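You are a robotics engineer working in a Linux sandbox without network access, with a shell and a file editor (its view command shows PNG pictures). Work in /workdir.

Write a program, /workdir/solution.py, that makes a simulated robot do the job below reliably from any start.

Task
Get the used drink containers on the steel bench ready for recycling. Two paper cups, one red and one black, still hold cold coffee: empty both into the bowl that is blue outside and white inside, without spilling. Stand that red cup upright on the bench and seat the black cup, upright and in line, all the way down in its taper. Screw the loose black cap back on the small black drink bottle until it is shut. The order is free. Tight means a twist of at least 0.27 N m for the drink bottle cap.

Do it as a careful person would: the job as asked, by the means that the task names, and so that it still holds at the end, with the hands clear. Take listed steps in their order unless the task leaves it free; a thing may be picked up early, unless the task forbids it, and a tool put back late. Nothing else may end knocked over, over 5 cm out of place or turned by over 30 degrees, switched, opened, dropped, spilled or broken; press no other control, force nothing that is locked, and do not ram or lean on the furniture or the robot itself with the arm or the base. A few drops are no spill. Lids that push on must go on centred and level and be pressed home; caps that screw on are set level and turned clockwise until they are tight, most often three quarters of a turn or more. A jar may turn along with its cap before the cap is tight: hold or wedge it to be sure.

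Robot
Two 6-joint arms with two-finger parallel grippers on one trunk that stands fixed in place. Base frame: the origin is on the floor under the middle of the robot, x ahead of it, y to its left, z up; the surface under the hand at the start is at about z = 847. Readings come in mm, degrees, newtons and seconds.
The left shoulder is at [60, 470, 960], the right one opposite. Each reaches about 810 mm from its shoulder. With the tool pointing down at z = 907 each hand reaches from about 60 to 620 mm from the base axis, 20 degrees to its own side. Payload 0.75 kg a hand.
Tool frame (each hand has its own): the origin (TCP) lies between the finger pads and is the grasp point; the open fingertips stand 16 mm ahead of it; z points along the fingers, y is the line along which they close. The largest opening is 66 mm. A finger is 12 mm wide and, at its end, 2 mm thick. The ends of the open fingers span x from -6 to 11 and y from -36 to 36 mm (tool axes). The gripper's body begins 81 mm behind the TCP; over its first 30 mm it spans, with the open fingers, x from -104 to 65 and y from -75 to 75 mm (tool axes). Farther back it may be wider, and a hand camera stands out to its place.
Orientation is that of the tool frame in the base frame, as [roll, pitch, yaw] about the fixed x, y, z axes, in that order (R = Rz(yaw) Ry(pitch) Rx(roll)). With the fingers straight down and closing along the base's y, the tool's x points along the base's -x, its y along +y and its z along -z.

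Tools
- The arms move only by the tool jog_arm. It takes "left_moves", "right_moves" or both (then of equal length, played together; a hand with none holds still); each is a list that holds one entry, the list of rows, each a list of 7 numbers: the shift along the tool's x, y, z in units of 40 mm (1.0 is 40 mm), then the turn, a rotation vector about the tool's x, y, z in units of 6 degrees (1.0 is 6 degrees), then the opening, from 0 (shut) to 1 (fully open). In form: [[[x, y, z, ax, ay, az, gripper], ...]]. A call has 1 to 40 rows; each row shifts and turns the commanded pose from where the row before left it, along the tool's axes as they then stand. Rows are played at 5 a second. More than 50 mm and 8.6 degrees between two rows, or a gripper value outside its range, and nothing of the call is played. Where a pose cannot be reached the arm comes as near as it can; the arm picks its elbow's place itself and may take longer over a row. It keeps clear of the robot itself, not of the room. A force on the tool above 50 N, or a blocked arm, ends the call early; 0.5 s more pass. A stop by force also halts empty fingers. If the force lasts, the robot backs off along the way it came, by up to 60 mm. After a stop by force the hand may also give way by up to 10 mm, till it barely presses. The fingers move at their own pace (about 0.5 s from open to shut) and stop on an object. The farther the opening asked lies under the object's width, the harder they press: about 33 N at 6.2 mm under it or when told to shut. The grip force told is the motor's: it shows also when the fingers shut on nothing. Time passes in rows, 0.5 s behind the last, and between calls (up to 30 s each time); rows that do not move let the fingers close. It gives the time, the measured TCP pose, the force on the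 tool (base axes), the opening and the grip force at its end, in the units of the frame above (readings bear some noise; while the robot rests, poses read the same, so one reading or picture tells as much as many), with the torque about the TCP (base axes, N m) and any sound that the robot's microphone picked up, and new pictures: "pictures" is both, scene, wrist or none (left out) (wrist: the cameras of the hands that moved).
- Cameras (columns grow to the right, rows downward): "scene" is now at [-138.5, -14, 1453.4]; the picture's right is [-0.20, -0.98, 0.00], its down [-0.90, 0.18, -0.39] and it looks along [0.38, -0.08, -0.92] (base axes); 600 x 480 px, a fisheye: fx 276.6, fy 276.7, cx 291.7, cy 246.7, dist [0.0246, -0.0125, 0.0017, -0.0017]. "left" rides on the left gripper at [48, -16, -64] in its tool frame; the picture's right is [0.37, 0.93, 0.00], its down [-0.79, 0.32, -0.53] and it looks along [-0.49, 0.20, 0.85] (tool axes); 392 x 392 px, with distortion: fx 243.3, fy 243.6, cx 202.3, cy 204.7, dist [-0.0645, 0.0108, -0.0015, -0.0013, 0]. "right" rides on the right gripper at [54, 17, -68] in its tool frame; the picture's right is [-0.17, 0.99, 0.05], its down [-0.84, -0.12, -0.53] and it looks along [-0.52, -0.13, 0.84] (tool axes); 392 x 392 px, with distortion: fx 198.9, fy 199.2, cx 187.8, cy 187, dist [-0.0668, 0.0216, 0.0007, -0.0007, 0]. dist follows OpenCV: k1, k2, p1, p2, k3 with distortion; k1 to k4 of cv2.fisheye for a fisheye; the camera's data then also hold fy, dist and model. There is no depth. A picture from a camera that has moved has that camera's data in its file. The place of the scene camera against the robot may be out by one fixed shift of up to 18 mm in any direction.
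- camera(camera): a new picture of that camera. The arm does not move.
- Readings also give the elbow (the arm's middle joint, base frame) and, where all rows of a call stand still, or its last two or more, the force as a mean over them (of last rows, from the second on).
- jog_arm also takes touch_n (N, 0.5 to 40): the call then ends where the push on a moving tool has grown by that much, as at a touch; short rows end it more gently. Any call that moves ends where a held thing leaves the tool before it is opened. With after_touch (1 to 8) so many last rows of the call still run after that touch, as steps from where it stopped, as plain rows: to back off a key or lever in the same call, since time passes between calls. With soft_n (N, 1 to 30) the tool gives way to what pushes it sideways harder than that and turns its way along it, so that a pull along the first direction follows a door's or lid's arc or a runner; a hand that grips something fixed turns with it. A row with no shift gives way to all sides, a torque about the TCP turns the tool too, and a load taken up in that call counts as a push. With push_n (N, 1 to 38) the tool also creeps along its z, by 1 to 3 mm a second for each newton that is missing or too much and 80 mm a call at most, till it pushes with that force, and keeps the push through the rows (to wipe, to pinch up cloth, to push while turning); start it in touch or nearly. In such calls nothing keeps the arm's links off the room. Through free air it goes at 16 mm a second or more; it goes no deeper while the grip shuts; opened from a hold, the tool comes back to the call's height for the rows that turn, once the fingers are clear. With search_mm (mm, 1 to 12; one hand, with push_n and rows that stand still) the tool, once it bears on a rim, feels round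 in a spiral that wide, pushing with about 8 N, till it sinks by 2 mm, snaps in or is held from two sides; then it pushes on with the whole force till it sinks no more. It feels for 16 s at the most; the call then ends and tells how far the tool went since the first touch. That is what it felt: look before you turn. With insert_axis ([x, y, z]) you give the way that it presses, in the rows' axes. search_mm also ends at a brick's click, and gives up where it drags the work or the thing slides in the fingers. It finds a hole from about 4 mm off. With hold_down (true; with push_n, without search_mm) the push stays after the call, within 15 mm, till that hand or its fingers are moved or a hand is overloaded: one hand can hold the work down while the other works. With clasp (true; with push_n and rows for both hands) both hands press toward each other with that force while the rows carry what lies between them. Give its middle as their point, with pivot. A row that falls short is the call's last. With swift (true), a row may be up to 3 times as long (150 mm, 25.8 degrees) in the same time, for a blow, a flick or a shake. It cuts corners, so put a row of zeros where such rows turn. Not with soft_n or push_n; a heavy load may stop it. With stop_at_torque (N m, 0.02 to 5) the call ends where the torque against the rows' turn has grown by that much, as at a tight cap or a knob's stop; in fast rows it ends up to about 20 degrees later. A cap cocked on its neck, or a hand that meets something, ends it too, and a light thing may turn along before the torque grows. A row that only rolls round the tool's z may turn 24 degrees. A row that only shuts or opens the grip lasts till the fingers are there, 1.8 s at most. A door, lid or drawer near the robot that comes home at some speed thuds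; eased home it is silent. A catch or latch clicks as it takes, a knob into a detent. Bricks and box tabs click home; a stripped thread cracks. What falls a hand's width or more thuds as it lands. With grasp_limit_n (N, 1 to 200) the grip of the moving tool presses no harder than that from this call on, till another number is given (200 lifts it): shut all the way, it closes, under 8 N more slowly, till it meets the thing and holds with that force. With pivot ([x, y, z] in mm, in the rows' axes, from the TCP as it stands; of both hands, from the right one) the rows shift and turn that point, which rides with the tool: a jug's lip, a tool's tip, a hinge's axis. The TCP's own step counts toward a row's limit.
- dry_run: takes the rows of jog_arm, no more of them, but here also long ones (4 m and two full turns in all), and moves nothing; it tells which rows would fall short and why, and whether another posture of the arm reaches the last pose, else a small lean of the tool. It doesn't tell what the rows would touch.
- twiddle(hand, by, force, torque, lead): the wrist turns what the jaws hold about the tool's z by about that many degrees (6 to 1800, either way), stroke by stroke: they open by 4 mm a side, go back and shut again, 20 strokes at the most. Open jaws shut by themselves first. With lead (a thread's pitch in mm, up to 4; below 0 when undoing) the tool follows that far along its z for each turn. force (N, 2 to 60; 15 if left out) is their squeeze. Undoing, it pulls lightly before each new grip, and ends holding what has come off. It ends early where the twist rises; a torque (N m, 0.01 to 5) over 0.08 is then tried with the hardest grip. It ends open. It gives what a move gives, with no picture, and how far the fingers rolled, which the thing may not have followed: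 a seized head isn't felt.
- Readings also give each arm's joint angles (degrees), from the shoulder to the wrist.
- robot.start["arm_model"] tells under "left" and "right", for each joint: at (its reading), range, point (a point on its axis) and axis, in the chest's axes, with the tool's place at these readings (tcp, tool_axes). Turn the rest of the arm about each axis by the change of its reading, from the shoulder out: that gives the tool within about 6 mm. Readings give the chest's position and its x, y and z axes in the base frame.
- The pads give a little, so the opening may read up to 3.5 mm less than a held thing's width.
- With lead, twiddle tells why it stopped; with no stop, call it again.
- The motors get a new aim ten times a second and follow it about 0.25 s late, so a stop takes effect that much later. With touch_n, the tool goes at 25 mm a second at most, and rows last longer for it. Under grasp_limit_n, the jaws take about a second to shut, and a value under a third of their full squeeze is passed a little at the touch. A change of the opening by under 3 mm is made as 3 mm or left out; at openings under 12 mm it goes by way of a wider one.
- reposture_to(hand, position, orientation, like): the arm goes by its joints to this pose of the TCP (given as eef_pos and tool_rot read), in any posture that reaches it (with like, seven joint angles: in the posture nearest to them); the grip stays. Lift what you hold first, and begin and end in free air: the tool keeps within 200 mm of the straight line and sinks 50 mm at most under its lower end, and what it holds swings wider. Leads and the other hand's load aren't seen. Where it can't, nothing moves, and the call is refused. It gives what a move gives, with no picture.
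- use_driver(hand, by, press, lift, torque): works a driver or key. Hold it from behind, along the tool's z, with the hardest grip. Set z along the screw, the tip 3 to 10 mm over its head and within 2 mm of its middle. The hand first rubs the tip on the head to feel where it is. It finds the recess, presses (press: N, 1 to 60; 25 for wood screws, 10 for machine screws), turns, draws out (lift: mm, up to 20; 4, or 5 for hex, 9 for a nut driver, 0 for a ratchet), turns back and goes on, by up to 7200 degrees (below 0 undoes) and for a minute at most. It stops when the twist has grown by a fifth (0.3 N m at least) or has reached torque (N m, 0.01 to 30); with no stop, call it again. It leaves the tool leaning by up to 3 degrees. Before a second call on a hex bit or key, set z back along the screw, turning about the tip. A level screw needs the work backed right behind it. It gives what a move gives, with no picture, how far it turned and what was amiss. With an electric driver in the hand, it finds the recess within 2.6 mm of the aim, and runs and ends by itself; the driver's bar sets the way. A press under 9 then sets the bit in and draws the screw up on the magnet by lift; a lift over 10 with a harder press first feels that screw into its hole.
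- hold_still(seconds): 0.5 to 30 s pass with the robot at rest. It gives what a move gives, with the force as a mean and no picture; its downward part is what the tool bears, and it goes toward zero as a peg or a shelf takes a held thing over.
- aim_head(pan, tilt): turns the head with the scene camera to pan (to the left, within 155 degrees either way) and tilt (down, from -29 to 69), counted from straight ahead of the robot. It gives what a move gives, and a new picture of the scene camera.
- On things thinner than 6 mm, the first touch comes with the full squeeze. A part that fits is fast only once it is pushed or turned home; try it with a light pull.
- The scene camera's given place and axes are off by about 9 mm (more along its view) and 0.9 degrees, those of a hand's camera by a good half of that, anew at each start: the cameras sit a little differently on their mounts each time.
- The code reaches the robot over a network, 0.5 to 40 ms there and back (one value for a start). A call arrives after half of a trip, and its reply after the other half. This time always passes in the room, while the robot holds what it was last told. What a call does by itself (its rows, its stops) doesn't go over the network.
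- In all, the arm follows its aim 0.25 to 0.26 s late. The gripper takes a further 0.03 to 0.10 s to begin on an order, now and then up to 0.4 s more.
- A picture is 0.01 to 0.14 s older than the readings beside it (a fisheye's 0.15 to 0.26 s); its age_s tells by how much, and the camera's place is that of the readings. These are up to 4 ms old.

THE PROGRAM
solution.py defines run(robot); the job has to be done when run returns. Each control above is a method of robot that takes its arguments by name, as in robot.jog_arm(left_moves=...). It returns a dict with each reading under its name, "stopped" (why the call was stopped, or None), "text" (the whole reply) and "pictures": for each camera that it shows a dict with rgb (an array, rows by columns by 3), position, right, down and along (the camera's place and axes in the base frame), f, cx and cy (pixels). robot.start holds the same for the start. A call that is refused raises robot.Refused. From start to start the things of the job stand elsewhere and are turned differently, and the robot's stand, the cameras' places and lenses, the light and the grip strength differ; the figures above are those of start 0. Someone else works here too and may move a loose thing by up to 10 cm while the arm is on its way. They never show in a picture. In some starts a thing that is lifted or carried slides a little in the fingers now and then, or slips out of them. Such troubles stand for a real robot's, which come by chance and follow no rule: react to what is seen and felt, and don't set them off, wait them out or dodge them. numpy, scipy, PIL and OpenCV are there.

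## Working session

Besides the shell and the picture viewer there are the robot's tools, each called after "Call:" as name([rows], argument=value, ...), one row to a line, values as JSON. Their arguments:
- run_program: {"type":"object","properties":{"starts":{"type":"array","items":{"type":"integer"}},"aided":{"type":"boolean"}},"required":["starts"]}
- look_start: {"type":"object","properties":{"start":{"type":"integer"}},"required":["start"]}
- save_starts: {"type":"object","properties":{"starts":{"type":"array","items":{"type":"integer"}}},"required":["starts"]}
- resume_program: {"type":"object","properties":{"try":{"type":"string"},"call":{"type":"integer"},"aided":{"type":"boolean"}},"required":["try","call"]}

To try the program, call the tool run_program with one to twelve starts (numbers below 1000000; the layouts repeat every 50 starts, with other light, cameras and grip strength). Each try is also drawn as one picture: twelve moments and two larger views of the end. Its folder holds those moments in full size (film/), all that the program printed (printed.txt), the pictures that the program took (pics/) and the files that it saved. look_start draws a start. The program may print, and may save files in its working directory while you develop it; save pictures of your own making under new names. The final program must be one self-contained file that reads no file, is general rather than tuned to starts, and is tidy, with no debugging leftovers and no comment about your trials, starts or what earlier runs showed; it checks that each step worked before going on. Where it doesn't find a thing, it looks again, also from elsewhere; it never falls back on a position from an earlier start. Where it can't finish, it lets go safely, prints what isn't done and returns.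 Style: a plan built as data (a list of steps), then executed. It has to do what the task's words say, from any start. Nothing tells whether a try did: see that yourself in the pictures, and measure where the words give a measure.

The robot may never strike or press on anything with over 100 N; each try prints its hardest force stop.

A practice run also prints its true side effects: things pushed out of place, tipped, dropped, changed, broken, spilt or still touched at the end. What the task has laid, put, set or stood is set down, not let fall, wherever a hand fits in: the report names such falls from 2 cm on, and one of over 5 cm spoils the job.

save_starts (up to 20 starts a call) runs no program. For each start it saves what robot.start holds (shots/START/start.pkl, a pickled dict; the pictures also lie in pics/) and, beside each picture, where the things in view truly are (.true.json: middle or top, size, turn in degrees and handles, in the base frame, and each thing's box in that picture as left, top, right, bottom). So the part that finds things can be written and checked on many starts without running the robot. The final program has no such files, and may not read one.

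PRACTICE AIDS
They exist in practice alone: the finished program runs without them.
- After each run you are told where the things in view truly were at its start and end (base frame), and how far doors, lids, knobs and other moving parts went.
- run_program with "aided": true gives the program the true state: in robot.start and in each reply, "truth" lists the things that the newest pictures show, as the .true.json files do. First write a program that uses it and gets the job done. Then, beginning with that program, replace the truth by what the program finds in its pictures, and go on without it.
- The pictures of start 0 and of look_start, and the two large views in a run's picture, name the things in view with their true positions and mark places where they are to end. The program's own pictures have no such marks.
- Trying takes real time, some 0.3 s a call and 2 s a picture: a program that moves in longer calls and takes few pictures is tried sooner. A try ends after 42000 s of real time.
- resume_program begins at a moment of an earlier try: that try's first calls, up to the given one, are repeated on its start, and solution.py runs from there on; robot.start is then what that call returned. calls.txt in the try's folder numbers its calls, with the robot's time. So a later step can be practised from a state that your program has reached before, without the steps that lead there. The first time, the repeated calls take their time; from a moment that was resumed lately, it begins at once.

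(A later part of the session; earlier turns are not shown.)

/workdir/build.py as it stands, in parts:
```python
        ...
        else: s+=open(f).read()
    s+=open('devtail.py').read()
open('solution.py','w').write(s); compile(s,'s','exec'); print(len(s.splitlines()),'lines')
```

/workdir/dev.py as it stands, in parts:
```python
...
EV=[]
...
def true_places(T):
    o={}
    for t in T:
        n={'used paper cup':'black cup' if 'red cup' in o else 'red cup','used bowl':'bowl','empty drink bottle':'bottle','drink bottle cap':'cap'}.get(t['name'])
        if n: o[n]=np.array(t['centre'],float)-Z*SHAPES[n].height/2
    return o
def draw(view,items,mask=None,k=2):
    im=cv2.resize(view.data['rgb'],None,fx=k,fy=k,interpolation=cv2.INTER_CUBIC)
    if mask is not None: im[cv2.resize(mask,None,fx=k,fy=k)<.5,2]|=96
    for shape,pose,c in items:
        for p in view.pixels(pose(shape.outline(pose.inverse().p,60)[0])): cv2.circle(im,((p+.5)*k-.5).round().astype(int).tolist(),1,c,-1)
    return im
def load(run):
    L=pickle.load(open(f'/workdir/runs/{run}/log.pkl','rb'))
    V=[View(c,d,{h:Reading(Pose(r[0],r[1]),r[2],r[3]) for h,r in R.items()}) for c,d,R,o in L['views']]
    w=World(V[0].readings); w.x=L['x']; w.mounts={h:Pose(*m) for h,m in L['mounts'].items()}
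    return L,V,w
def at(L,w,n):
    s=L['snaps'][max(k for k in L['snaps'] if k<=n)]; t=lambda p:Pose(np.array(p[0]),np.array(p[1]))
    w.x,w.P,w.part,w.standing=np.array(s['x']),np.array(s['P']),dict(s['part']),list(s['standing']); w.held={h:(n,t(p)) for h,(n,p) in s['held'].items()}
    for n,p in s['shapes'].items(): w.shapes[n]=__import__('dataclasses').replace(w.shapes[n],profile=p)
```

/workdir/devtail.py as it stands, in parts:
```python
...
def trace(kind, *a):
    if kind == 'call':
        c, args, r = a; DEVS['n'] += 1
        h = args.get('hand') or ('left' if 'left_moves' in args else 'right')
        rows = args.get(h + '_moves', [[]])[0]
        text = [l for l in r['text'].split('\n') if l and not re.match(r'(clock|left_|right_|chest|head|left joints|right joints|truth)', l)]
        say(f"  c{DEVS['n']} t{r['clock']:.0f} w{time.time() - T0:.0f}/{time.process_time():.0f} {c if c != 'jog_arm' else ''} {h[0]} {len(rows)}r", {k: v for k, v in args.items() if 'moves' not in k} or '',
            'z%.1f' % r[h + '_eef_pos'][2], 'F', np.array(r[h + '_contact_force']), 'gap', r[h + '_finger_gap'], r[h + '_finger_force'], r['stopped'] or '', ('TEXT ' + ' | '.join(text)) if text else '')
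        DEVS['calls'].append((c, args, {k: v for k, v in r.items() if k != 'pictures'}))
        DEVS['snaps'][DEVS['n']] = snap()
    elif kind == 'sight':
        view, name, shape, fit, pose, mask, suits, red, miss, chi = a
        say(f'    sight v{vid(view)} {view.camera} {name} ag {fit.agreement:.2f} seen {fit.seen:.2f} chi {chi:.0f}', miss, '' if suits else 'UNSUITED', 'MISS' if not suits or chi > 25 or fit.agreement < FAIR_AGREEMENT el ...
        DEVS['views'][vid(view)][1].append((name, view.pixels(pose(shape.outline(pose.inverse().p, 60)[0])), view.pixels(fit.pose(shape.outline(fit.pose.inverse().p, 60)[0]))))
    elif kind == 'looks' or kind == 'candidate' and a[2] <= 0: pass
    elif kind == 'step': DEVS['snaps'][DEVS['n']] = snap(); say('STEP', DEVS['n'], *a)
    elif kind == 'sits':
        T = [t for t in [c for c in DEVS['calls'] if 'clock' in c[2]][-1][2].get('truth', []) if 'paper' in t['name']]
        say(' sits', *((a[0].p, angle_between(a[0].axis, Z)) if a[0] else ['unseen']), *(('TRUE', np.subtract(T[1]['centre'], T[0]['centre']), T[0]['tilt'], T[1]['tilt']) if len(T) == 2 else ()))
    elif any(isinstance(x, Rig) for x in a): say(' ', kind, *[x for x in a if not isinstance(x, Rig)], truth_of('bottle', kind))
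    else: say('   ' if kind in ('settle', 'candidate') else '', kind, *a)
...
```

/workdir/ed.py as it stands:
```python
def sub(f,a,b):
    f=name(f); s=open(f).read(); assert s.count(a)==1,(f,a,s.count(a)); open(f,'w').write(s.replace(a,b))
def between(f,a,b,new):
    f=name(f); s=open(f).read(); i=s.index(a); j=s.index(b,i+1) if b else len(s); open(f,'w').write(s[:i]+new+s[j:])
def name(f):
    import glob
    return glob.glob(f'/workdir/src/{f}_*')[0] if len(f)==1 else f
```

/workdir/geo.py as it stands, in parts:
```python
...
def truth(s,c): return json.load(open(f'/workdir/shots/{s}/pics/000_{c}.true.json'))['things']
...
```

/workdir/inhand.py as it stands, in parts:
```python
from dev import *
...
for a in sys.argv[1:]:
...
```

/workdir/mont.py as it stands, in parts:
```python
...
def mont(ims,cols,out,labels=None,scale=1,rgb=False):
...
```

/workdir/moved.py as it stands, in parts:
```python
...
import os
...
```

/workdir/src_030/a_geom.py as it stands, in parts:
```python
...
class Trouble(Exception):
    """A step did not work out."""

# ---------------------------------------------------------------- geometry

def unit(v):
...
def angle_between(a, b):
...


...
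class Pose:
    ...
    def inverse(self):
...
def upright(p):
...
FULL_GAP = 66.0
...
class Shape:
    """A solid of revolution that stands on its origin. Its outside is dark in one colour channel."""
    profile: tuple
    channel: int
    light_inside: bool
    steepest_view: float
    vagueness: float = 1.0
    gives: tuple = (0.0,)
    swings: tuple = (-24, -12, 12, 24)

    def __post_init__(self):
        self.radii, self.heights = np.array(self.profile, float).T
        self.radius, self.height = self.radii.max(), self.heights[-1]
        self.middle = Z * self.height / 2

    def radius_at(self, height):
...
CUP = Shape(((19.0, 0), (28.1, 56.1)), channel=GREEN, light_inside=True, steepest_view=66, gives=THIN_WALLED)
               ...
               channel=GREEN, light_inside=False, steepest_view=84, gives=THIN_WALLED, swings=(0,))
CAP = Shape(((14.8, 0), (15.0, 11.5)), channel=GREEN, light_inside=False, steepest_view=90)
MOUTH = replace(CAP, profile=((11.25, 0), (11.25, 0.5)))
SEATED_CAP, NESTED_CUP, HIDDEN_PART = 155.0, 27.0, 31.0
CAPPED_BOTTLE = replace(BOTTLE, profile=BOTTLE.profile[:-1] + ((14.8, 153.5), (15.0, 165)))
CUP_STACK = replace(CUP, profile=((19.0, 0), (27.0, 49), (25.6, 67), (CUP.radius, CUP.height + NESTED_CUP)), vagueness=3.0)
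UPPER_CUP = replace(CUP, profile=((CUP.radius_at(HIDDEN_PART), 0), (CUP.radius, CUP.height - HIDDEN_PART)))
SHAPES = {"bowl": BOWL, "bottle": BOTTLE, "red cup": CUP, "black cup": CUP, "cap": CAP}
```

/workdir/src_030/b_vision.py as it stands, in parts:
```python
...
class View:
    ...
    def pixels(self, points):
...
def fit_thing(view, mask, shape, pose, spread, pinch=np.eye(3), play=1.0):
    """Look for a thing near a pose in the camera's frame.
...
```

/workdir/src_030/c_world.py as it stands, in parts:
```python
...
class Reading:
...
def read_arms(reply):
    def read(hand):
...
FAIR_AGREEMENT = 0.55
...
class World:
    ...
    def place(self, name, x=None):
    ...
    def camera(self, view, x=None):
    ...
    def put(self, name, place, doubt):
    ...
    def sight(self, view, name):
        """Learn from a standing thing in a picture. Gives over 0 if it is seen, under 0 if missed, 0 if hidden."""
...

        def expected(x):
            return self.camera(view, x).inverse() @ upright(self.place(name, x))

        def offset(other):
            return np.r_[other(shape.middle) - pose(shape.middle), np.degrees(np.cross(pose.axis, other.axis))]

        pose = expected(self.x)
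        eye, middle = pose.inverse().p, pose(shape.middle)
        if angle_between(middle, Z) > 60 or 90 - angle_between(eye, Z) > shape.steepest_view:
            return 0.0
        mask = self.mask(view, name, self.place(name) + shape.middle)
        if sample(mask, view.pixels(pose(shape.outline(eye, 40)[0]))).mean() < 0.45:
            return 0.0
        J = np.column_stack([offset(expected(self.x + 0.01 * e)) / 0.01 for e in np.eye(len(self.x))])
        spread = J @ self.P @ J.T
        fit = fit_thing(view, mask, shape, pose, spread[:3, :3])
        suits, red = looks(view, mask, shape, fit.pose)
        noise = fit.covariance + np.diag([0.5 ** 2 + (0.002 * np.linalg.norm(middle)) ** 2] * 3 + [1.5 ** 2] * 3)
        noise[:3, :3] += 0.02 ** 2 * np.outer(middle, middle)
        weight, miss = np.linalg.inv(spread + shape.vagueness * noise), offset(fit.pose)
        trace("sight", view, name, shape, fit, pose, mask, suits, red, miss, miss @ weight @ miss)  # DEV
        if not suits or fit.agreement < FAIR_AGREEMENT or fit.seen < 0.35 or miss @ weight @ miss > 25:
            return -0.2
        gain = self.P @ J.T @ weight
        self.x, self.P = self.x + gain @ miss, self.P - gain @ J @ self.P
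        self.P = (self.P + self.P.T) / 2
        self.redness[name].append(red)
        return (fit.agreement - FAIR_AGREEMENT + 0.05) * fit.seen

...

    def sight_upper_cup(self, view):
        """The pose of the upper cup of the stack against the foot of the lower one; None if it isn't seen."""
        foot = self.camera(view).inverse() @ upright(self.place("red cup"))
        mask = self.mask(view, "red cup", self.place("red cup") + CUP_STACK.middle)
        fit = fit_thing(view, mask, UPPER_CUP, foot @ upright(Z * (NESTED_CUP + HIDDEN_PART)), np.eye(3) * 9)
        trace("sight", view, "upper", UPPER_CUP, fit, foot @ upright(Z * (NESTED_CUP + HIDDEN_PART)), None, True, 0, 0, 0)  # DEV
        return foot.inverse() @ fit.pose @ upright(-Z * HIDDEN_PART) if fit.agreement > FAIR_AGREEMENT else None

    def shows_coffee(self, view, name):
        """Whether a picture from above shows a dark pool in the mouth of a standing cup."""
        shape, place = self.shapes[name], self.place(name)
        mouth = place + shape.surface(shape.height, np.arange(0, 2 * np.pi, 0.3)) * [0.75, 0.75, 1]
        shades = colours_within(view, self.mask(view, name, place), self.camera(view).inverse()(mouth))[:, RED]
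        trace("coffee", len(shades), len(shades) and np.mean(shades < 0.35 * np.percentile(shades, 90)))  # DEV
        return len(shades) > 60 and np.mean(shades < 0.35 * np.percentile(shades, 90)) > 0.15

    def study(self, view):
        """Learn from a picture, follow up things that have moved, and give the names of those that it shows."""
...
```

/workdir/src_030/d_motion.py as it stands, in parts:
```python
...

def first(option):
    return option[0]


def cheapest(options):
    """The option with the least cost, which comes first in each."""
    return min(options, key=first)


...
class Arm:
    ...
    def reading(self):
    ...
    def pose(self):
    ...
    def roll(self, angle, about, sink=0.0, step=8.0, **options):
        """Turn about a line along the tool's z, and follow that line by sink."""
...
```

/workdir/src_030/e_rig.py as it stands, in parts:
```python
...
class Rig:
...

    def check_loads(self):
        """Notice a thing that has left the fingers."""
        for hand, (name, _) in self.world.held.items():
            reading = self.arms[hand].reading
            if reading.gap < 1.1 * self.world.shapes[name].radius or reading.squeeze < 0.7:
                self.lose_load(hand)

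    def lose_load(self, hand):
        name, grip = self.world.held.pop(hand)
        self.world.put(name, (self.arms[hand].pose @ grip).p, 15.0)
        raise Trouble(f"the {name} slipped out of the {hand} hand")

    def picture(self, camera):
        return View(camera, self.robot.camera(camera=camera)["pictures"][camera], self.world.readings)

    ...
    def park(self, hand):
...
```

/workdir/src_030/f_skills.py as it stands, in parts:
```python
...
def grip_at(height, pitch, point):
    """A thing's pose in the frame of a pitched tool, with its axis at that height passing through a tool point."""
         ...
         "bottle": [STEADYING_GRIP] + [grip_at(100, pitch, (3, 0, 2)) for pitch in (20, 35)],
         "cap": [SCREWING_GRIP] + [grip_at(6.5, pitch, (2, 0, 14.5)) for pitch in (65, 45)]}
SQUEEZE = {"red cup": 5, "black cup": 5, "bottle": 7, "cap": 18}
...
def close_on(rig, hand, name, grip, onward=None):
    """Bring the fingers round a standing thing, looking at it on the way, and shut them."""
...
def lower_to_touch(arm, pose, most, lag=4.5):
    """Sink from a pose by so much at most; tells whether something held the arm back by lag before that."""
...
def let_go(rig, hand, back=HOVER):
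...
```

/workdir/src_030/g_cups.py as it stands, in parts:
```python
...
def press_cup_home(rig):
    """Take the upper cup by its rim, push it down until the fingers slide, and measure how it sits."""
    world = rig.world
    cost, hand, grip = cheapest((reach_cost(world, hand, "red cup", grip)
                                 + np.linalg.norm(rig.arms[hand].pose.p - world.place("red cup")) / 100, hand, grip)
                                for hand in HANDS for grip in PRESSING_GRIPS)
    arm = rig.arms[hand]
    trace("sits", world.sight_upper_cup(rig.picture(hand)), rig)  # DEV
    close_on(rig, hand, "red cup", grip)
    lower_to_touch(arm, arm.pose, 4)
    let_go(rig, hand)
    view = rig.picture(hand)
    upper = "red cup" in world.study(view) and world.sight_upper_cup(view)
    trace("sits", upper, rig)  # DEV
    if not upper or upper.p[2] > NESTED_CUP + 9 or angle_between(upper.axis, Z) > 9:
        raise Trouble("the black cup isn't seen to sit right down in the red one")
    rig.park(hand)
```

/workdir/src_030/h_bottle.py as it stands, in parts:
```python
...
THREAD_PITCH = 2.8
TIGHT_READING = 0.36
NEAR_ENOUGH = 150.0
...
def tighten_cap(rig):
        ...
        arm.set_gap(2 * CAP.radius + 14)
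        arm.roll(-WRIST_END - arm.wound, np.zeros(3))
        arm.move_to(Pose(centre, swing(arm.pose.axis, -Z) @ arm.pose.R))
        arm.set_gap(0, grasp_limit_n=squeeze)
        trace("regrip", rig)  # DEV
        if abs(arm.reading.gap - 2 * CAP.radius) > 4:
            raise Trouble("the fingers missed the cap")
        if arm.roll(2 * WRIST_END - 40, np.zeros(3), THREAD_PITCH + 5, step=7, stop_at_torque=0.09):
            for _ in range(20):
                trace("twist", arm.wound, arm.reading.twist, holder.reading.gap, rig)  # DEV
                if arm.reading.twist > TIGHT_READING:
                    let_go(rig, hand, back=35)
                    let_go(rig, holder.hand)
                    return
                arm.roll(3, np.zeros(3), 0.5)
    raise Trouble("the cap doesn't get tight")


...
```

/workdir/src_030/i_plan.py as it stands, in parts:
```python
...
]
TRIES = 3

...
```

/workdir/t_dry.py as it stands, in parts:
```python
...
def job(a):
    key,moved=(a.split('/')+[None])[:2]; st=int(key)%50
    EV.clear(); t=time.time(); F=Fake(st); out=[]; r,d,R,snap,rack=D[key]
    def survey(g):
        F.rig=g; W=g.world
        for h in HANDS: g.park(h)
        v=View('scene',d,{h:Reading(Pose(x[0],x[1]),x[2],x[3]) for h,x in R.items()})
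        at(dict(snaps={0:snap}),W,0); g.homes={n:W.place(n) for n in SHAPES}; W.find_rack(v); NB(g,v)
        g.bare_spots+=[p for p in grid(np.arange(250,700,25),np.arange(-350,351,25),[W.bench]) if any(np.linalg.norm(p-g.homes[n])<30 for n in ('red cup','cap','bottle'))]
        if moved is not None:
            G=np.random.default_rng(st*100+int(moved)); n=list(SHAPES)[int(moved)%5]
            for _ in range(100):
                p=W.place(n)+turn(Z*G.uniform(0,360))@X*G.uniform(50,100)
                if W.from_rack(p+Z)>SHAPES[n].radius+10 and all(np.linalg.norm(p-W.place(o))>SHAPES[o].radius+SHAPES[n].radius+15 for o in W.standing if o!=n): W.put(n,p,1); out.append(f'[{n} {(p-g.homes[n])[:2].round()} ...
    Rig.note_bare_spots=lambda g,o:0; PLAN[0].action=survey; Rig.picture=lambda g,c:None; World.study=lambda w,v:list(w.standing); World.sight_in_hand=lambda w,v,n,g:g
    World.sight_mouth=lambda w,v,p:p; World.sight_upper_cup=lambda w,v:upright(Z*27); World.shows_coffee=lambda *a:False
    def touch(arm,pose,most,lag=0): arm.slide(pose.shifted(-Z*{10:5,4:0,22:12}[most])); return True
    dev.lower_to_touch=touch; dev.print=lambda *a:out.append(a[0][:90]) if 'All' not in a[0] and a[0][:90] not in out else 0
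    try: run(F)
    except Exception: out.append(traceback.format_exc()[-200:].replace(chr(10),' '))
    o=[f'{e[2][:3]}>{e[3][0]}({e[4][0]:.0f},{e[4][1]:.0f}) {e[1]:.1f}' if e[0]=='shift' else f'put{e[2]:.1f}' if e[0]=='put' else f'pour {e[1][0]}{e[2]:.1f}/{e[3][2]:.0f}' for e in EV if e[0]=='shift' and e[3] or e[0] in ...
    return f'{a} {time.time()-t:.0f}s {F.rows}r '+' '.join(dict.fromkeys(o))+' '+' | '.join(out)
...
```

View /workdir/tmp/a.png

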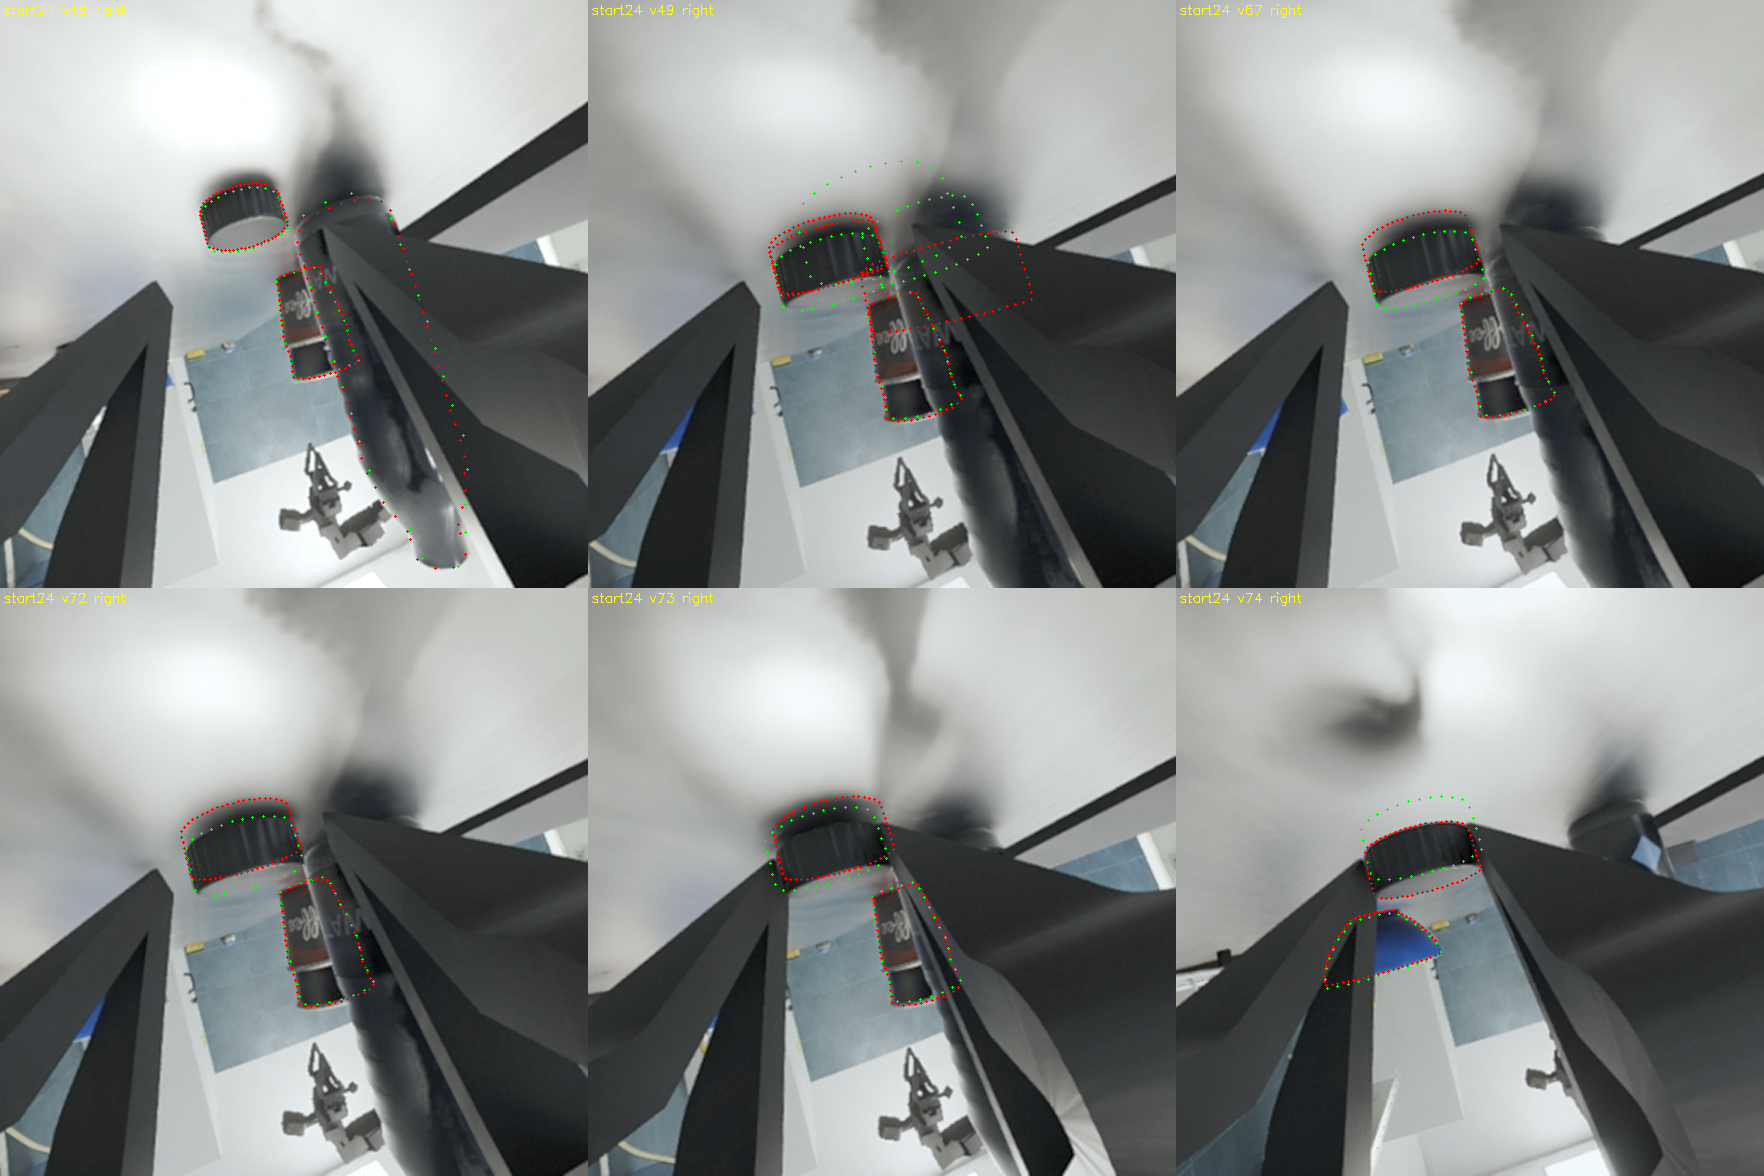

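```bash
cd /workdir && grep -B42 -A8 "Trouble" runs/030_start39/out.txt | sed 's/  */ /g' | cut -c1-170 | grep -v "sight v.* \(bowl\|cap\|bottle\)\|settle"
```

```text
 c86 t187 w1037/37 l 7r z974.0 F [-5.7 13.2 -2.5] gap 40.30 2.90 
 c87 picture v26 left
 sight v26 left black cup ag 0.90 seen 0.62 chi -0 [-3.3 0.4 0.1 0.2 -2.2 -0.2] 
 pour left 0.93 [ 2.8 -1.0 58.0 3.0]
 c88 t191 w1046/37 l 16r z975.7 F [ 0.9 -3.5 6.3] gap 40.40 3.70 
 c89 picture v27 left
 sight v27 left black cup ag 0.90 seen 0.62 chi -0 [ 0.1 0.3 -0.7 0.7 -1.1 -0.6] 
 c90 picture v28 scene
 sight v28 scene red cup ag 0.84 seen 1.00 chi 0 [-0.1 0.7 -0.1 -0.9 0.3 -0.3] 
 pour left 0.96 [-77.2 1.0 58.0 3.0]
 c91 t200 w1070/38 l 40r z981.3 F [-14.6 7.6 -4.0] gap 40.40 3.60 
 c92 t208 w1318/38 l 40r z964.2 F [ 18.9 -10.3 -3.4] gap 40.40 4.50 
 c93 t214 w1368/38 l 25r z966.6 F [-11.1 4.1 1.0] gap 40.40 3.90 
 c94 t217 w1374/38 hold_still r 0r {'seconds': 2.5} z1154.8 F [-0.5 -1.3 4.1] gap 66.00 0.00 
 c95 picture v29 left
 sight v29 left black cup ag 0.96 seen 0.62 chi -0 [ 0.8 -0.1 1.5 -0.4 -3.4 0.2] 
 tilt 103.86
 c96 t224 w1391/38 l 33r z980.7 F [17.2 -8.1 -1.0] gap 39.10 4.60 
STEP 96 put the black cup in the red one
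 c97 t229 w1402/38 l 19r z971.4 F [2.7 0.4 5.3] gap 37.80 4.70 
 c98 picture v30 left
 sight v30 left black cup ag 1.00 seen 0.54 chi -2 [ -4.0 -0.2 -12.9 -0.5 -1.6 0.3] 
 c99 t232 w1410/38 l 12r z959.7 F [ 0.8 -2.2 5.5] gap 37.80 4.70 
 c100 picture v31 left
 sight v31 left black cup ag 0.93 seen 0.55 chi -0 [-0.2 0.1 0.1 0.1 -0.1 -0.0] 
 sight v31 left red cup ag 0.70 seen 0.54 chi 2 [ 0.4 2.3 -2.0 -2.4 -0.1 0.3] 
 c101 picture v32 scene
 sight v32 scene red cup ag 0.82 seen 1.00 chi 1 [ 0.2 1.1 1.0 -1.2 0.3 -0.4] 
 c102 t233 w1415/39 l 1r z957.4 F [ 13.5 -13.1 -1.4] gap 37.80 5.10 
 c103 t234 w1416/39 l 1r z960.7 F [-1.0 -1.0 -8.7] gap 37.80 5.30 
 c104 t236 w1420/39 l 6r z944.4 F [ 1.2 -1.9 6.4] gap 37.80 4.80 
 nested [-0.9 -0.0 2.1]
 c105 picture v33 left
 sight v33 left black cup ag 0.91 seen 0.55 chi -0 [ 0.0 -0.0 -0.0 0.0 -0.0 -0.0] 
 c106 t238 w1425/39 l 7r z963.8 F [ 1.4 -1.0 -6.9] gap 37.80 4.80 
 Trouble the black cup didn't go into the red one
 put black cup 0.15 [386.2 250.2 858.8]
 c107 t246 w1443/40 l 32r z908.4 F [1.7 0.6 5.1] gap 37.30 3.20 
 c108 picture v34 left
 sight v34 left black cup ag 0.83 seen 0.51 chi -0 [-2.3 0.2 -0.7 -0.1 -0.4 0.1] 
 c109 t248 w1448/40 l 6r z892.9 F [ 2.6 -0.6 6.6] gap 37.40 3.60 
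 c110 t249 w1450/40 l 1r z892.0 F [ 4.2 -0.3 3.9] gap 37.40 3.10 
```

```bash
cd /workdir && cat > slides.py <<'E'
from dev import *
# height of the TCP on the held cup's axis, per call
for r in sorted(glob.glob(f'runs/{sys.argv[1]}*')):
    L,V,w=load(r[5:]); C=[c for c in L['calls'] if 'clock' in c[2]]; K=[k for k in sorted(L['snaps'])]
    txt=open(r+'/out.txt').read(); N=[int(a) for a in re.findall(r'c(\d+) t\d+ ',txt)]; out=[]; last=None
    for n,(c,a,x) in zip(N,C):
        for h,(name,g) in L['snaps'][n]['held'].items():
            if sys.argv[2] not in name: continue
            tool=w.tool(h,read_arms(x)); T=[t for t in x['truth'] if {'cup':'used paper','bottle':'empty drink','cap':'bottle cap'}[sys.argv[2]] in t['name'] and np.linalg.norm(tool.p-t['centre'])<60]
            if not T: continue
            t=min(T,key=lambda t:np.linalg.norm(tool.p-t['centre']))
            if t['tilt']>15: out.append('P') if out[-1]!='P' else 0; continue
            d=tool.p[2]-t['centre'][2]
            if name!=last: out.append('|'+name[0]+h[0]); d0=d; last=name; prev=99
            if abs(d-prev)>1.5 or out[-1]=='P': out.append(f"{d-d0:.0f}/{t['tilt']}/g{x[h+'_finger_gap']:.0f}"); prev=d
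    print(r[9:],*out)
E
python3 slides.py 030 cup; python3 inhand.py "030_start39,left,used paper,190,233"
```

```text
start18 |rl 0/2/g41 2/0/g41 P 2/0/g41 -0/0/g41 |bl 0/0/g44 2/0/g44 P 1/1/g44
start19 |rr 0/1/g43 P -8/0/g40 |br 0/0/g45 P -0/1/g42 -2/0/g42
start23 |rl 0/0/g43 P -1/0/g43 |bl 0/0/g43 -2/13/g42 P -0/1/g42 1/1/g42
start24 |rl 0/0/g44 P -1/1/g44 |bl 0/1/g42 P 1/1/g42
start25 |rl 0/0/g42 P 1/1/g42 -1/1/g42 |bl 0/0/g43 P -2/4/g41 -9/2/g39
start26 |rr 0/0/g44 P -0/0/g44 |bl 0/0/g43 P -0/1/g43
start36 |rr 0/0/g45 P 1/2/g45 |br 0/0/g45 3/1/g44 P 3/0/g44 2/0/g44
start37 |rl 0/0/g44 P 1/1/g44 -1/0/g44 |bl 0/0/g43 P 0/0/g43
start38 |rl 0/0/g43 2/1/g43 P -0/2/g42 |bl 0/0/g43 2/2/g41 -1/5/g40 P -1/3/g40
start39 |rl 0/0/g43 P -4/5/g41 -6/0/g41 |bl 0/1/g43 -3/7/g41 -5/9/g40 P -7/6/g39 -14/2/g38 -18/0/g37 1/0/g43
start52 |rl 0/0/g43 P 0/0/g43 |bl 0/0/g43 P 0/2/g43
start58 |rl 0/1/g42 P 0/1/g42 |bl 0/1/g43 P -5/1/g40
030_start39
  t191 gap 40.4 f 3.7 rel [ 2.4  4.0 10.0] tilt 7 yaw 150.0 size [57.0, 54.0, 58.0] z 968.0 
  t200 gap 40.4 f 3.6 rel [7.8 9.4 2.7] tilt 9 yaw 84.0 size [57.0, 54.0, 58.0] z 969.0 
  t208 gap 40.4 f 4.5 rel [-0.6 -2.5  2.4] tilt 74 yaw 163.0 size [57.0, 54.0, 58.0] z 960.0 
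  t214 gap 40.4 f 3.9 rel [ 5.7 -9.1  2.0] tilt 101 yaw 176.0 size [57.0, 54.0, 58.0] z 968.0 
  t217 gap 40.4 f 3.8 rel [ 5.8 -9.0  2.1] tilt 101 yaw 176.0 size [57.0, 54.0, 58.0] z 968.0 
  t224 gap 39.1 f 4.6 rel [8.9 9.3 0.4] tilt 6 yaw 67.0 size [57.0, 54.0, 58.0] z 970.0 
  t229 gap 37.8 f 4.7 rel [ 8.7  5.8 -7.7] tilt 2 yaw 35.0 size [57.0, 54.0, 58.0] z 968.0 
  t232 gap 37.8 f 4.7 rel [ 8.9  6.7 -7.3] tilt 0 yaw 35.0 size [57.0, 54.0, 58.0] z 956.0 
```

```bash
cd /workdir && python3 - <<'E'
from dev import *
for r in sorted(glob.glob('runs/030*')):
    L,V,w=load(r[5:]); C=[c for c in L['calls'] if 'clock' in c[2]]
    txt=open(r+'/out.txt').read(); N=[int(a) for a in re.findall(r'c(\d+) t\d+ ',txt)]
    for name in ('red cup','black cup'):
        S=[(x[h+'_finger_gap'],x[h+'_finger_force'],c=='hold_still',len(a.get(h+'_moves',[[]])[0]),x['stopped']) for n,(c,a,x) in zip(N,C) for h,(m,g) in L['snaps'][n]['held'].items() if m==name]
        S=[s for s in S if s[3]>4 or s[2]][:12]
        print(r[14:],name[0],' '.join(f"{'*' if s[2] else ''}{s[0]:.1f}/{s[1]:.1f}{'!' if s[4] else ''}" for s in S))
E
```

```text
18 r 41.1/3.3 41.1/3.6 41.1/4.1 41.1/3.6 41.1/3.7 *41.1/3.7 41.1/4.1 41.1/3.6 41.1/3.4
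18 b 44.4/2.5 44.4/2.2 44.4/2.1 44.4/2.5 44.4/2.9 *44.4/2.7 44.4/2.0 44.4/2.7 44.4/2.7 44.4/2.3
19 r 42.9/2.9 42.9/3.1 42.9/2.4 42.9/2.0 41.6/2.8 *41.6/2.5 40.3/3.7 40.3/2.8 40.3/2.8 40.3/2.9
19 b 44.9/2.6 43.6/2.8 41.9/3.5 41.9/4.6 41.9/3.4 *41.9/3.7 41.9/3.6 41.9/4.0 41.9/3.9 41.9/4.0 41.9/4.2
23 r 43.1/3.3 43.1/3.4 43.1/3.3 43.1/2.6 43.1/3.0 *43.1/2.7 43.1/2.6 43.1/2.5 43.1/2.7
23 b 43.0/2.2 41.8/2.8 41.8/3.2 41.8/2.9 41.8/3.7 41.8/3.3 41.8/3.0 *41.8/2.6 41.8/2.9 41.8/3.0 41.8/3.5 41.8/3.1
24 r 43.5/2.6 43.5/2.5 43.5/3.0 43.8/3.2 43.5/2.9 *43.5/2.7 43.5/2.9 43.5/2.8 43.5/3.0
24 b 42.2/3.1 42.2/2.8 42.2/3.2 42.2/3.4 42.2/3.1 42.2/3.5 *42.2/3.1 42.2/3.6 42.2/3.0 42.2/3.6 42.2/3.3 42.2/2.5
25 r 42.1/3.3 42.1/2.7 42.1/2.9 42.1/2.1 42.1/3.0 42.1/2.9 *42.1/2.7 42.1/2.4 42.1/3.0 42.1/2.7
25 b 43.0/2.4 41.9/2.7 41.9/3.4 40.6/3.8 40.6/4.3 *40.6/3.4 40.6/3.1 39.2/3.6 39.2/3.8 39.2/4.0
26 r 43.9/2.5 43.9/3.1 43.9/2.6 43.9/2.5 43.9/2.9 *43.9/2.4 43.9/2.3 43.9/2.4 43.9/2.7
26 b 42.8/2.8 42.8/3.3 42.8/2.9 42.8/2.8 42.8/3.2 *42.8/3.0 42.8/3.3 42.8/2.4 42.8/3.3 42.8/2.5
36 r 44.6/3.0 44.6/3.1 44.6/3.2 44.6/3.0 44.6/2.9 44.6/2.9 *44.6/2.8 44.6/2.4 44.6/2.6 44.6/3.6 44.6/2.9
36 b 44.8/2.4 43.7/2.7 43.7/2.8 43.7/3.7 43.7/3.5 43.7/3.1 *43.7/3.1 43.7/2.8 43.7/3.4 43.7/2.8 43.7/2.8
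37 r 44.4/3.7 44.4/3.1 44.4/2.5 44.4/2.6 44.4/3.1 *44.4/2.5 44.4/3.2 44.4/2.7 44.4/3.2 44.4/2.9
37 b 43.2/2.0 43.2/2.2 43.2/2.3 43.2/3.1 43.2/2.5 *43.2/2.5 43.2/2.8 43.2/2.9 43.2/2.3 43.2/3.0 43.2/3.2
38 r 43.2/2.9 43.2/3.0 43.2/2.5 43.2/2.8 43.2/2.8 *43.2/2.4 42.0/3.0 42.0/2.4 42.0/3.1
38 b 42.6/2.7 41.4/3.3 40.2/3.8 40.2/3.3 40.2/3.6 *40.2/3.4 40.2/3.9 40.2/3.9 40.2/3.6 40.2/3.4
39 r 43.1/2.2 41.9/3.2 42.0/3.0 42.0/3.0 42.0/3.0 42.0/3.2 *42.0/3.5 40.7/3.2 40.7/3.4 40.7/4.1 40.7/2.9
39 b 43.0/3.3 40.6/4.2 40.3/2.9 40.4/3.7 40.4/3.6 40.4/4.5 40.4/3.9 *40.4/3.8 39.1/4.6 37.8/4.7 37.8/4.7 37.8/4.8
52 r 43.2/2.7 43.2/3.3 43.2/2.3 43.2/3.2 43.2/2.7 *43.2/2.7 43.2/2.6 43.2/2.3 43.2/2.7
52 b 42.9/2.8 42.9/2.4 42.9/2.3 42.9/2.7 42.9/2.2 *42.9/2.4 42.9/2.4 42.9/3.0 42.9/2.4 42.9/2.8
58 r 42.5/2.0 42.5/3.1 42.5/2.7 42.5/2.2 42.5/2.4 42.5/2.3 *42.5/2.7 42.5/2.8 41.4/3.2 41.4/3.4
58 b 42.7/2.3 42.7/2.3 42.7/2.5 42.7/2.1 41.4/3.0 *41.2/2.8 40.0/3.5 40.0/4.3 40.0/3.9 40.0/3.8
```

```bash
cd /workdir; python3 moved.py 030 | cut -c1-200; cat > t_upper.py <<'E'
from dev import *
ims=[];lab=[]
for r in sorted(glob.glob(f'runs/{sys.argv[1]}*')):
    L,V,w=load(r[5:]); txt=open(f'{r}/out.txt').read(); out=[]
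    for part in txt.split('\n sits')[:-1]:
        c,i,cam=re.findall(r'c(\d+) picture v(\d+) (\w+)',part)[-1]
        at(L,w,int(c)); v=V[int(i)]; w.readings=v.readings; w.shapes['red cup']=CUP_STACK; w.sight(v,'red cup'); EV.clear()
        u=w.sight_upper_cup(v); e=[e for e in EV if e[0]=='sight']
        out.append(f"{u.p} {angle_between(u.axis,Z):.1f} ag "+' '.join(f'{x[4].agreement:.2f}' for x in e[-2:]) if u else 'None '+' '.join(f'{x[4].agreement:.2f}' for x in e[-2:]))
        im=draw(v,[(x[3],x[4].pose,(255,0,0)) for x in e],k=2); x,y=(v.pixels(e[-1][5].p)*2).astype(int); ims.append(im[max(y-170,0):y+130,max(x-130,0):x+130]); lab.append(r[9:])
    print(r[9:],' | '.join(out))
mont(ims[1::2],6,'tmp/a.png',lab[1::2],rgb=True)
E
python3 t_upper.py 030 >/dev/null
```

```text
030_start18 []
030_start19 []
030_start23 []
030_start24 []
030_start25 []
030_start26 []
030_start36 []
030_start37 []
030_start38 []
030_start39 []
030_start52 []
030_start58 []
```

View /workdir/tmp/a.png

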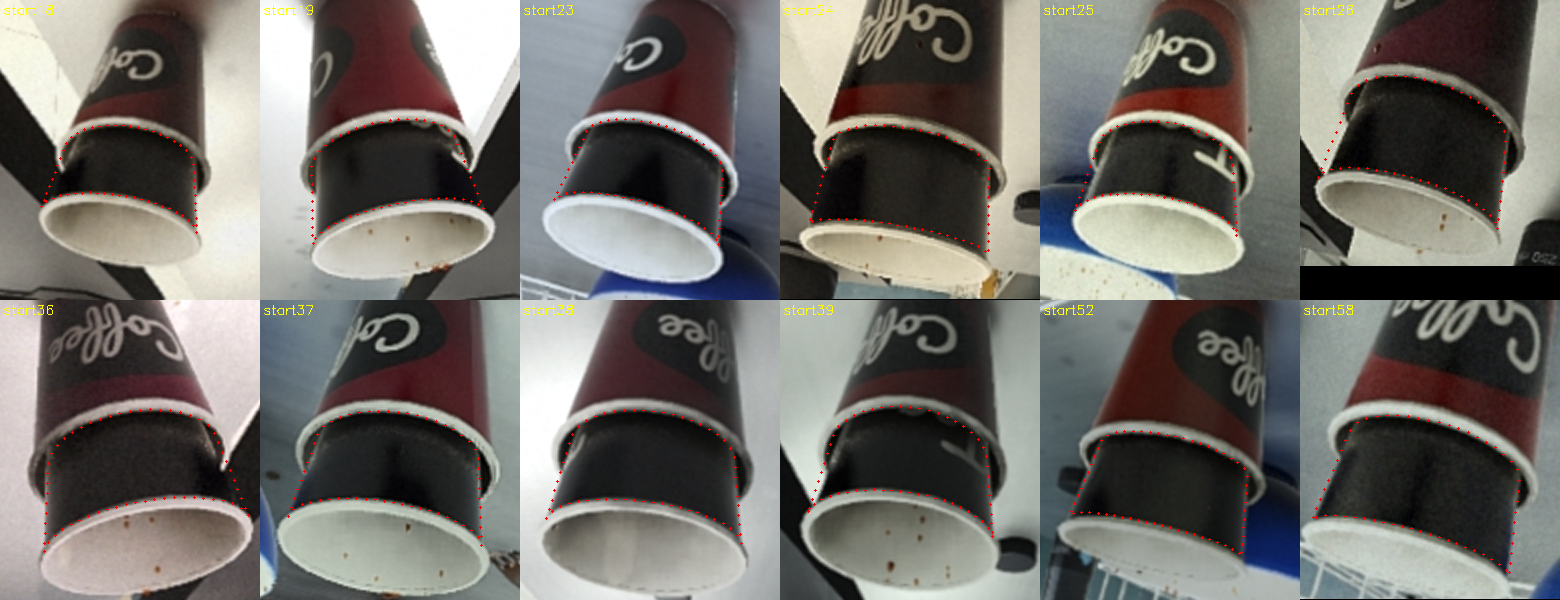

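```bash
cd /workdir && python3 - <<'E'
from ed import *
sub('a',"SEATED_CAP, NESTED_CUP, HIDDEN_PART = 155.0, 27.0, 31.0","SEATED_CAP, NESTED_CUP = 155.0, 27.0")
between('a',"UPPER_CUP = replace(","SHAPES = {","")
between('c','''    def sight_upper_cup(self, view):''','''    def shows_coffee''','''    def rim_spacing(self, view):
        """How far the rims of the stacked cups lie apart, by the dark band between them; infinite if it isn't seen."""
        lower_rim = self.camera(view).inverse() @ upright(self.place("red cup") + Z * (CUP.height + 2))
        mask = self.mask(view, "red cup", self.place("red cup") + CUP_STACK.middle)
        best = FAIR_AGREEMENT, np.inf
        for spacing in NESTED_CUP + np.arange(-2, 20, 2):
            band = replace(CUP, profile=((25.3, 0), (CUP.radius, spacing - 2)))
            fit = fit_thing(view, mask, band, lower_rim, np.eye(3) * 4, play=0.5)
            best = max(best, (fit.agreement, spacing), key=first)
            DEV_AG.append(fit.agreement)  # DEV
        return best[1]

''')
sub('d','''def first(option):
    return option[0]


def cheapest(options):''','''def cheapest(options):''')
sub('a','''# ---------------------------------------------------------------- geometry
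''','''def first(option):
    return option[0]


# ---------------------------------------------------------------- geometry
''')
E
cat > t_upper.py <<'E'
from dev import *
import dev; dev.DEV_AG=[]
for r in sorted(glob.glob(f'runs/{sys.argv[1]}*')):
    L,V,w=load(r[5:]); txt=open(f'{r}/out.txt').read(); out=[]
    for part in txt.split('\n sits')[:-1]:
        c,i,cam=re.findall(r'c(\d+) picture v(\d+) (\w+)',part)[-1]
        at(L,w,int(c)); v=V[int(i)]; w.readings=v.readings; w.shapes['red cup']=CUP_STACK; w.sight(v,'red cup'); dev.DEV_AG.clear()
        out.append(f"{w.rim_spacing(v)} {(np.array(dev.DEV_AG[:7])*100).astype(int)}")
    print(r[9:],' | '.join(out))
E
python3 t_upper.py 030
```

```text
start18 31.0 [65 73 80 82 81 43 52] | 29.0 [53 81 82 76 71 52 50]
start19 27.0 [66 81 81 78 57 53 55] | 29.0 [67 80 82 78 60 52 51]
start23 29.0 [51 81 82 75 47 53 43] | 27.0 [50 82 82 76 45 46 46]
start24 29.0 [55 77 83 75 67 57 63] | 31.0 [70 77 77 83 55 52 53]
start25 29.0 [70 81 82 76 71 56 41] | 27.0 [67 81 78 75 38 53 53]
start26 27.0 [48 85 77 81 57 56 55] | 29.0 [61 72 86 78 60 60 41]
start36 27.0 [61 80 77 80 56 48 57] | 27.0 [76 80 80 57 51 53 60]
start37 29.0 [53 77 81 78 53 51 52] | 31.0 [77 80 80 81 58 51 51]
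start38 33.0 [51 73 75 82 83 56 53] | 29.0 [51 77 78 72 53 52 56]
start39 29.0 [63 75 80 75 50 53 55] | 27.0 [72 80 76 73 75 52 52]
start52 27.0 [50 83 80 72 52 48 45] | 29.0 [67 86 91 85 55 56 56]
start58 29.0 [46 67 77 72 65 55 57] | 27.0 [61 88 82 77 47 58 60]
```

```bash
cd /workdir && python3 - <<'E'
from ed import *
between('c','''        best = FAIR_AGREEMENT, np.inf
''','''    def shows_coffee''','''        spacings = NESTED_CUP + np.arange(-6, 20, 2)
        bands = [replace(CUP, profile=((25.3, 0), (CUP.radius, spacing))) for spacing in spacings]
        scores = np.array([fit_thing(view, mask, band, lower_rim, np.eye(3) * 4, play=0.5).agreement for band in bands])
        return np.median(spacings[scores > scores.max() - 0.08]) if scores.max() > 0.62 else np.inf

''')
between('g','''    trace("sits", world.sight_upper_cup''',None,'''    close_on(rig, hand, "red cup", grip)
    lower_to_touch(arm, arm.pose, 4)
    let_go(rig, hand)
    view = rig.picture(hand)
    spacing = world.rim_spacing(view) if "red cup" in world.study(view) else np.inf
    trace("sits", spacing, rig)  # DEV
    if spacing > NESTED_CUP + 4:
        raise Trouble("the black cup isn't seen to sit right down in the red one")
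    rig.park(hand)
''')
s=open('devtail.py').read().replace("*((a[0].p, angle_between(a[0].axis, Z)) if a[0] else ['unseen'])","a[0]"); open('devtail.py','w').write(s)
s=open('t_dry.py').read().replace("World.sight_upper_cup=lambda w,v:upright(Z*27)","World.rim_spacing=lambda w,v:27"); open('t_dry.py','w').write(s)
# loss only when the fingers have closed
between('e','''    def check_loads(self):''','''    def picture''','''    def check_loads(self):
        """Notice a thing that has left the fingers: they have closed as far as they were told, without a push."""
        for hand, (name, grip) in self.world.held.items():
            arm = self.arms[hand]
            slack = arm.reading.gap < arm.opening * FULL_GAP + 1 and arm.reading.squeeze < 0.7
            if slack or arm.reading.gap < 1.1 * self.world.shapes[name].radius:
                del self.world.held[hand]
                self.world.put(name, (arm.pose @ grip).p, 15.0)
                raise Trouble(f"the {name} slipped out of the {hand} hand")

''')
# grazing views of the cap
sub('a','''    steepest_view: float
''','''    steepest_view: float
    mirrored_under: float = -90.0
''')
sub('a',"light_inside=False, steepest_view=90)","light_inside=False, steepest_view=90, mirrored_under=24)")
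sub('c','''        eye, middle = pose.inverse().p, pose(shape.middle)
        if angle_between(middle, Z) > 60 or 90 - angle_between(eye, Z) > shape.steepest_view:
''','''        eye, middle = pose.inverse().p, pose(shape.middle)
        elevation = 90 - angle_between(eye, Z)
        if angle_between(middle, Z) > 60 or elevation > shape.steepest_view:
''')
sub('c','''        weight, miss = np.linalg.inv(spread + shape.vagueness * noise), offset(fit.pose)
''','''        noise *= 30 if elevation < shape.mirrored_under else shape.vagueness
        weight, miss = np.linalg.inv(spread + noise), offset(fit.pose)
''')
sub('f',"[grip_at(6.5, pitch, (2, 0, 14.5)) for pitch in (65, 45)]","[grip_at(height, pitch, (2, 0, 14.5)) for height, pitch in ((6.5, 65), (8, 45))]")
sub('h',"TIGHT_READING = 0.36","TIGHT_READING = 0.4")
sub('h',"for _ in range(20):","for _ in range(30):")
sub('h',"arm.roll(3, np.zeros(3), 0.5)","arm.roll(2, np.zeros(3), 0.3)")
sub('i',"TRIES = 3","TRIES = 4")
E
python3 t_upper.py 030 | tr '\n' ' ' | sed 's/\[\]//g'; python3 - <<'E'
from dev import *
L,V,w=load('030_start24'); txt=open('runs/030_start24/out.txt').read()
for c,i,cam in re.findall(r'c(\d+) picture v(\d+) (\w+)',txt):
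    if int(i) in (47,48,49,75,76,77,78):
        at(L,w,int(c)); v=V[int(i)]; print(i,round(90-angle_between(w.camera(v).p-w.place('cap'),Z)),end='; ')
E
```

```text
start18 29.0  | 27.0  start19 27.0  | 27.0  start23 27.0  | 27.0  start24 26.0  | 27.0  start25 27.0  | 27.0  start26 27.0  | 28.0  start36 27.0  | 25.0  start37 27.0  | 26.0  start38 30.0  | 27.0  start39 27.0  | 27.0  start52 26.0  | 27.0  start58 28.0  | 26.0  47 29; 48 25; 49 17; 75 29; 76 72; 77 66; 78 57; 
```

```bash
cd /workdir && python3 - <<'E'
from dev import *
import os
done=set()
for r in sorted(os.listdir('runs')):
    if r[:3] not in ('016','017','021','028','029','030') or r[4:] in done: continue
    done.add(r[4:]); st=int(r[9:])
    L=pickle.load(open(f'runs/{r}/log.pkl','rb')); P0=true_places(geo.truth(st%50,'scene'))
    T=[c[2]['truth'] for c in L['calls'] if c[0]=='aim_head'][0]; P1=true_places(T)
    d={n:(P1[n]-P0[n])[:2] for n in P0 if n in P1 and np.linalg.norm((P1[n]-P0[n])[:2])>5}
    # first grasp of each thing vs. its start place
    G={}
    for k in sorted(L['snaps']):
        s=L['snaps'][k]
        for n,hm in s['homes'].items():
            if n not in G and any(a[4]==n for a in s['arms'].values()): G[n]=np.linalg.norm(np.array(s['x'])[s['part'][n]]-hm[:2])
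    big={n:round(v) for n,v in G.items() if v>12}
    if d or big: print(r,d,big)
print(len(done))
E
```

```text
37
```

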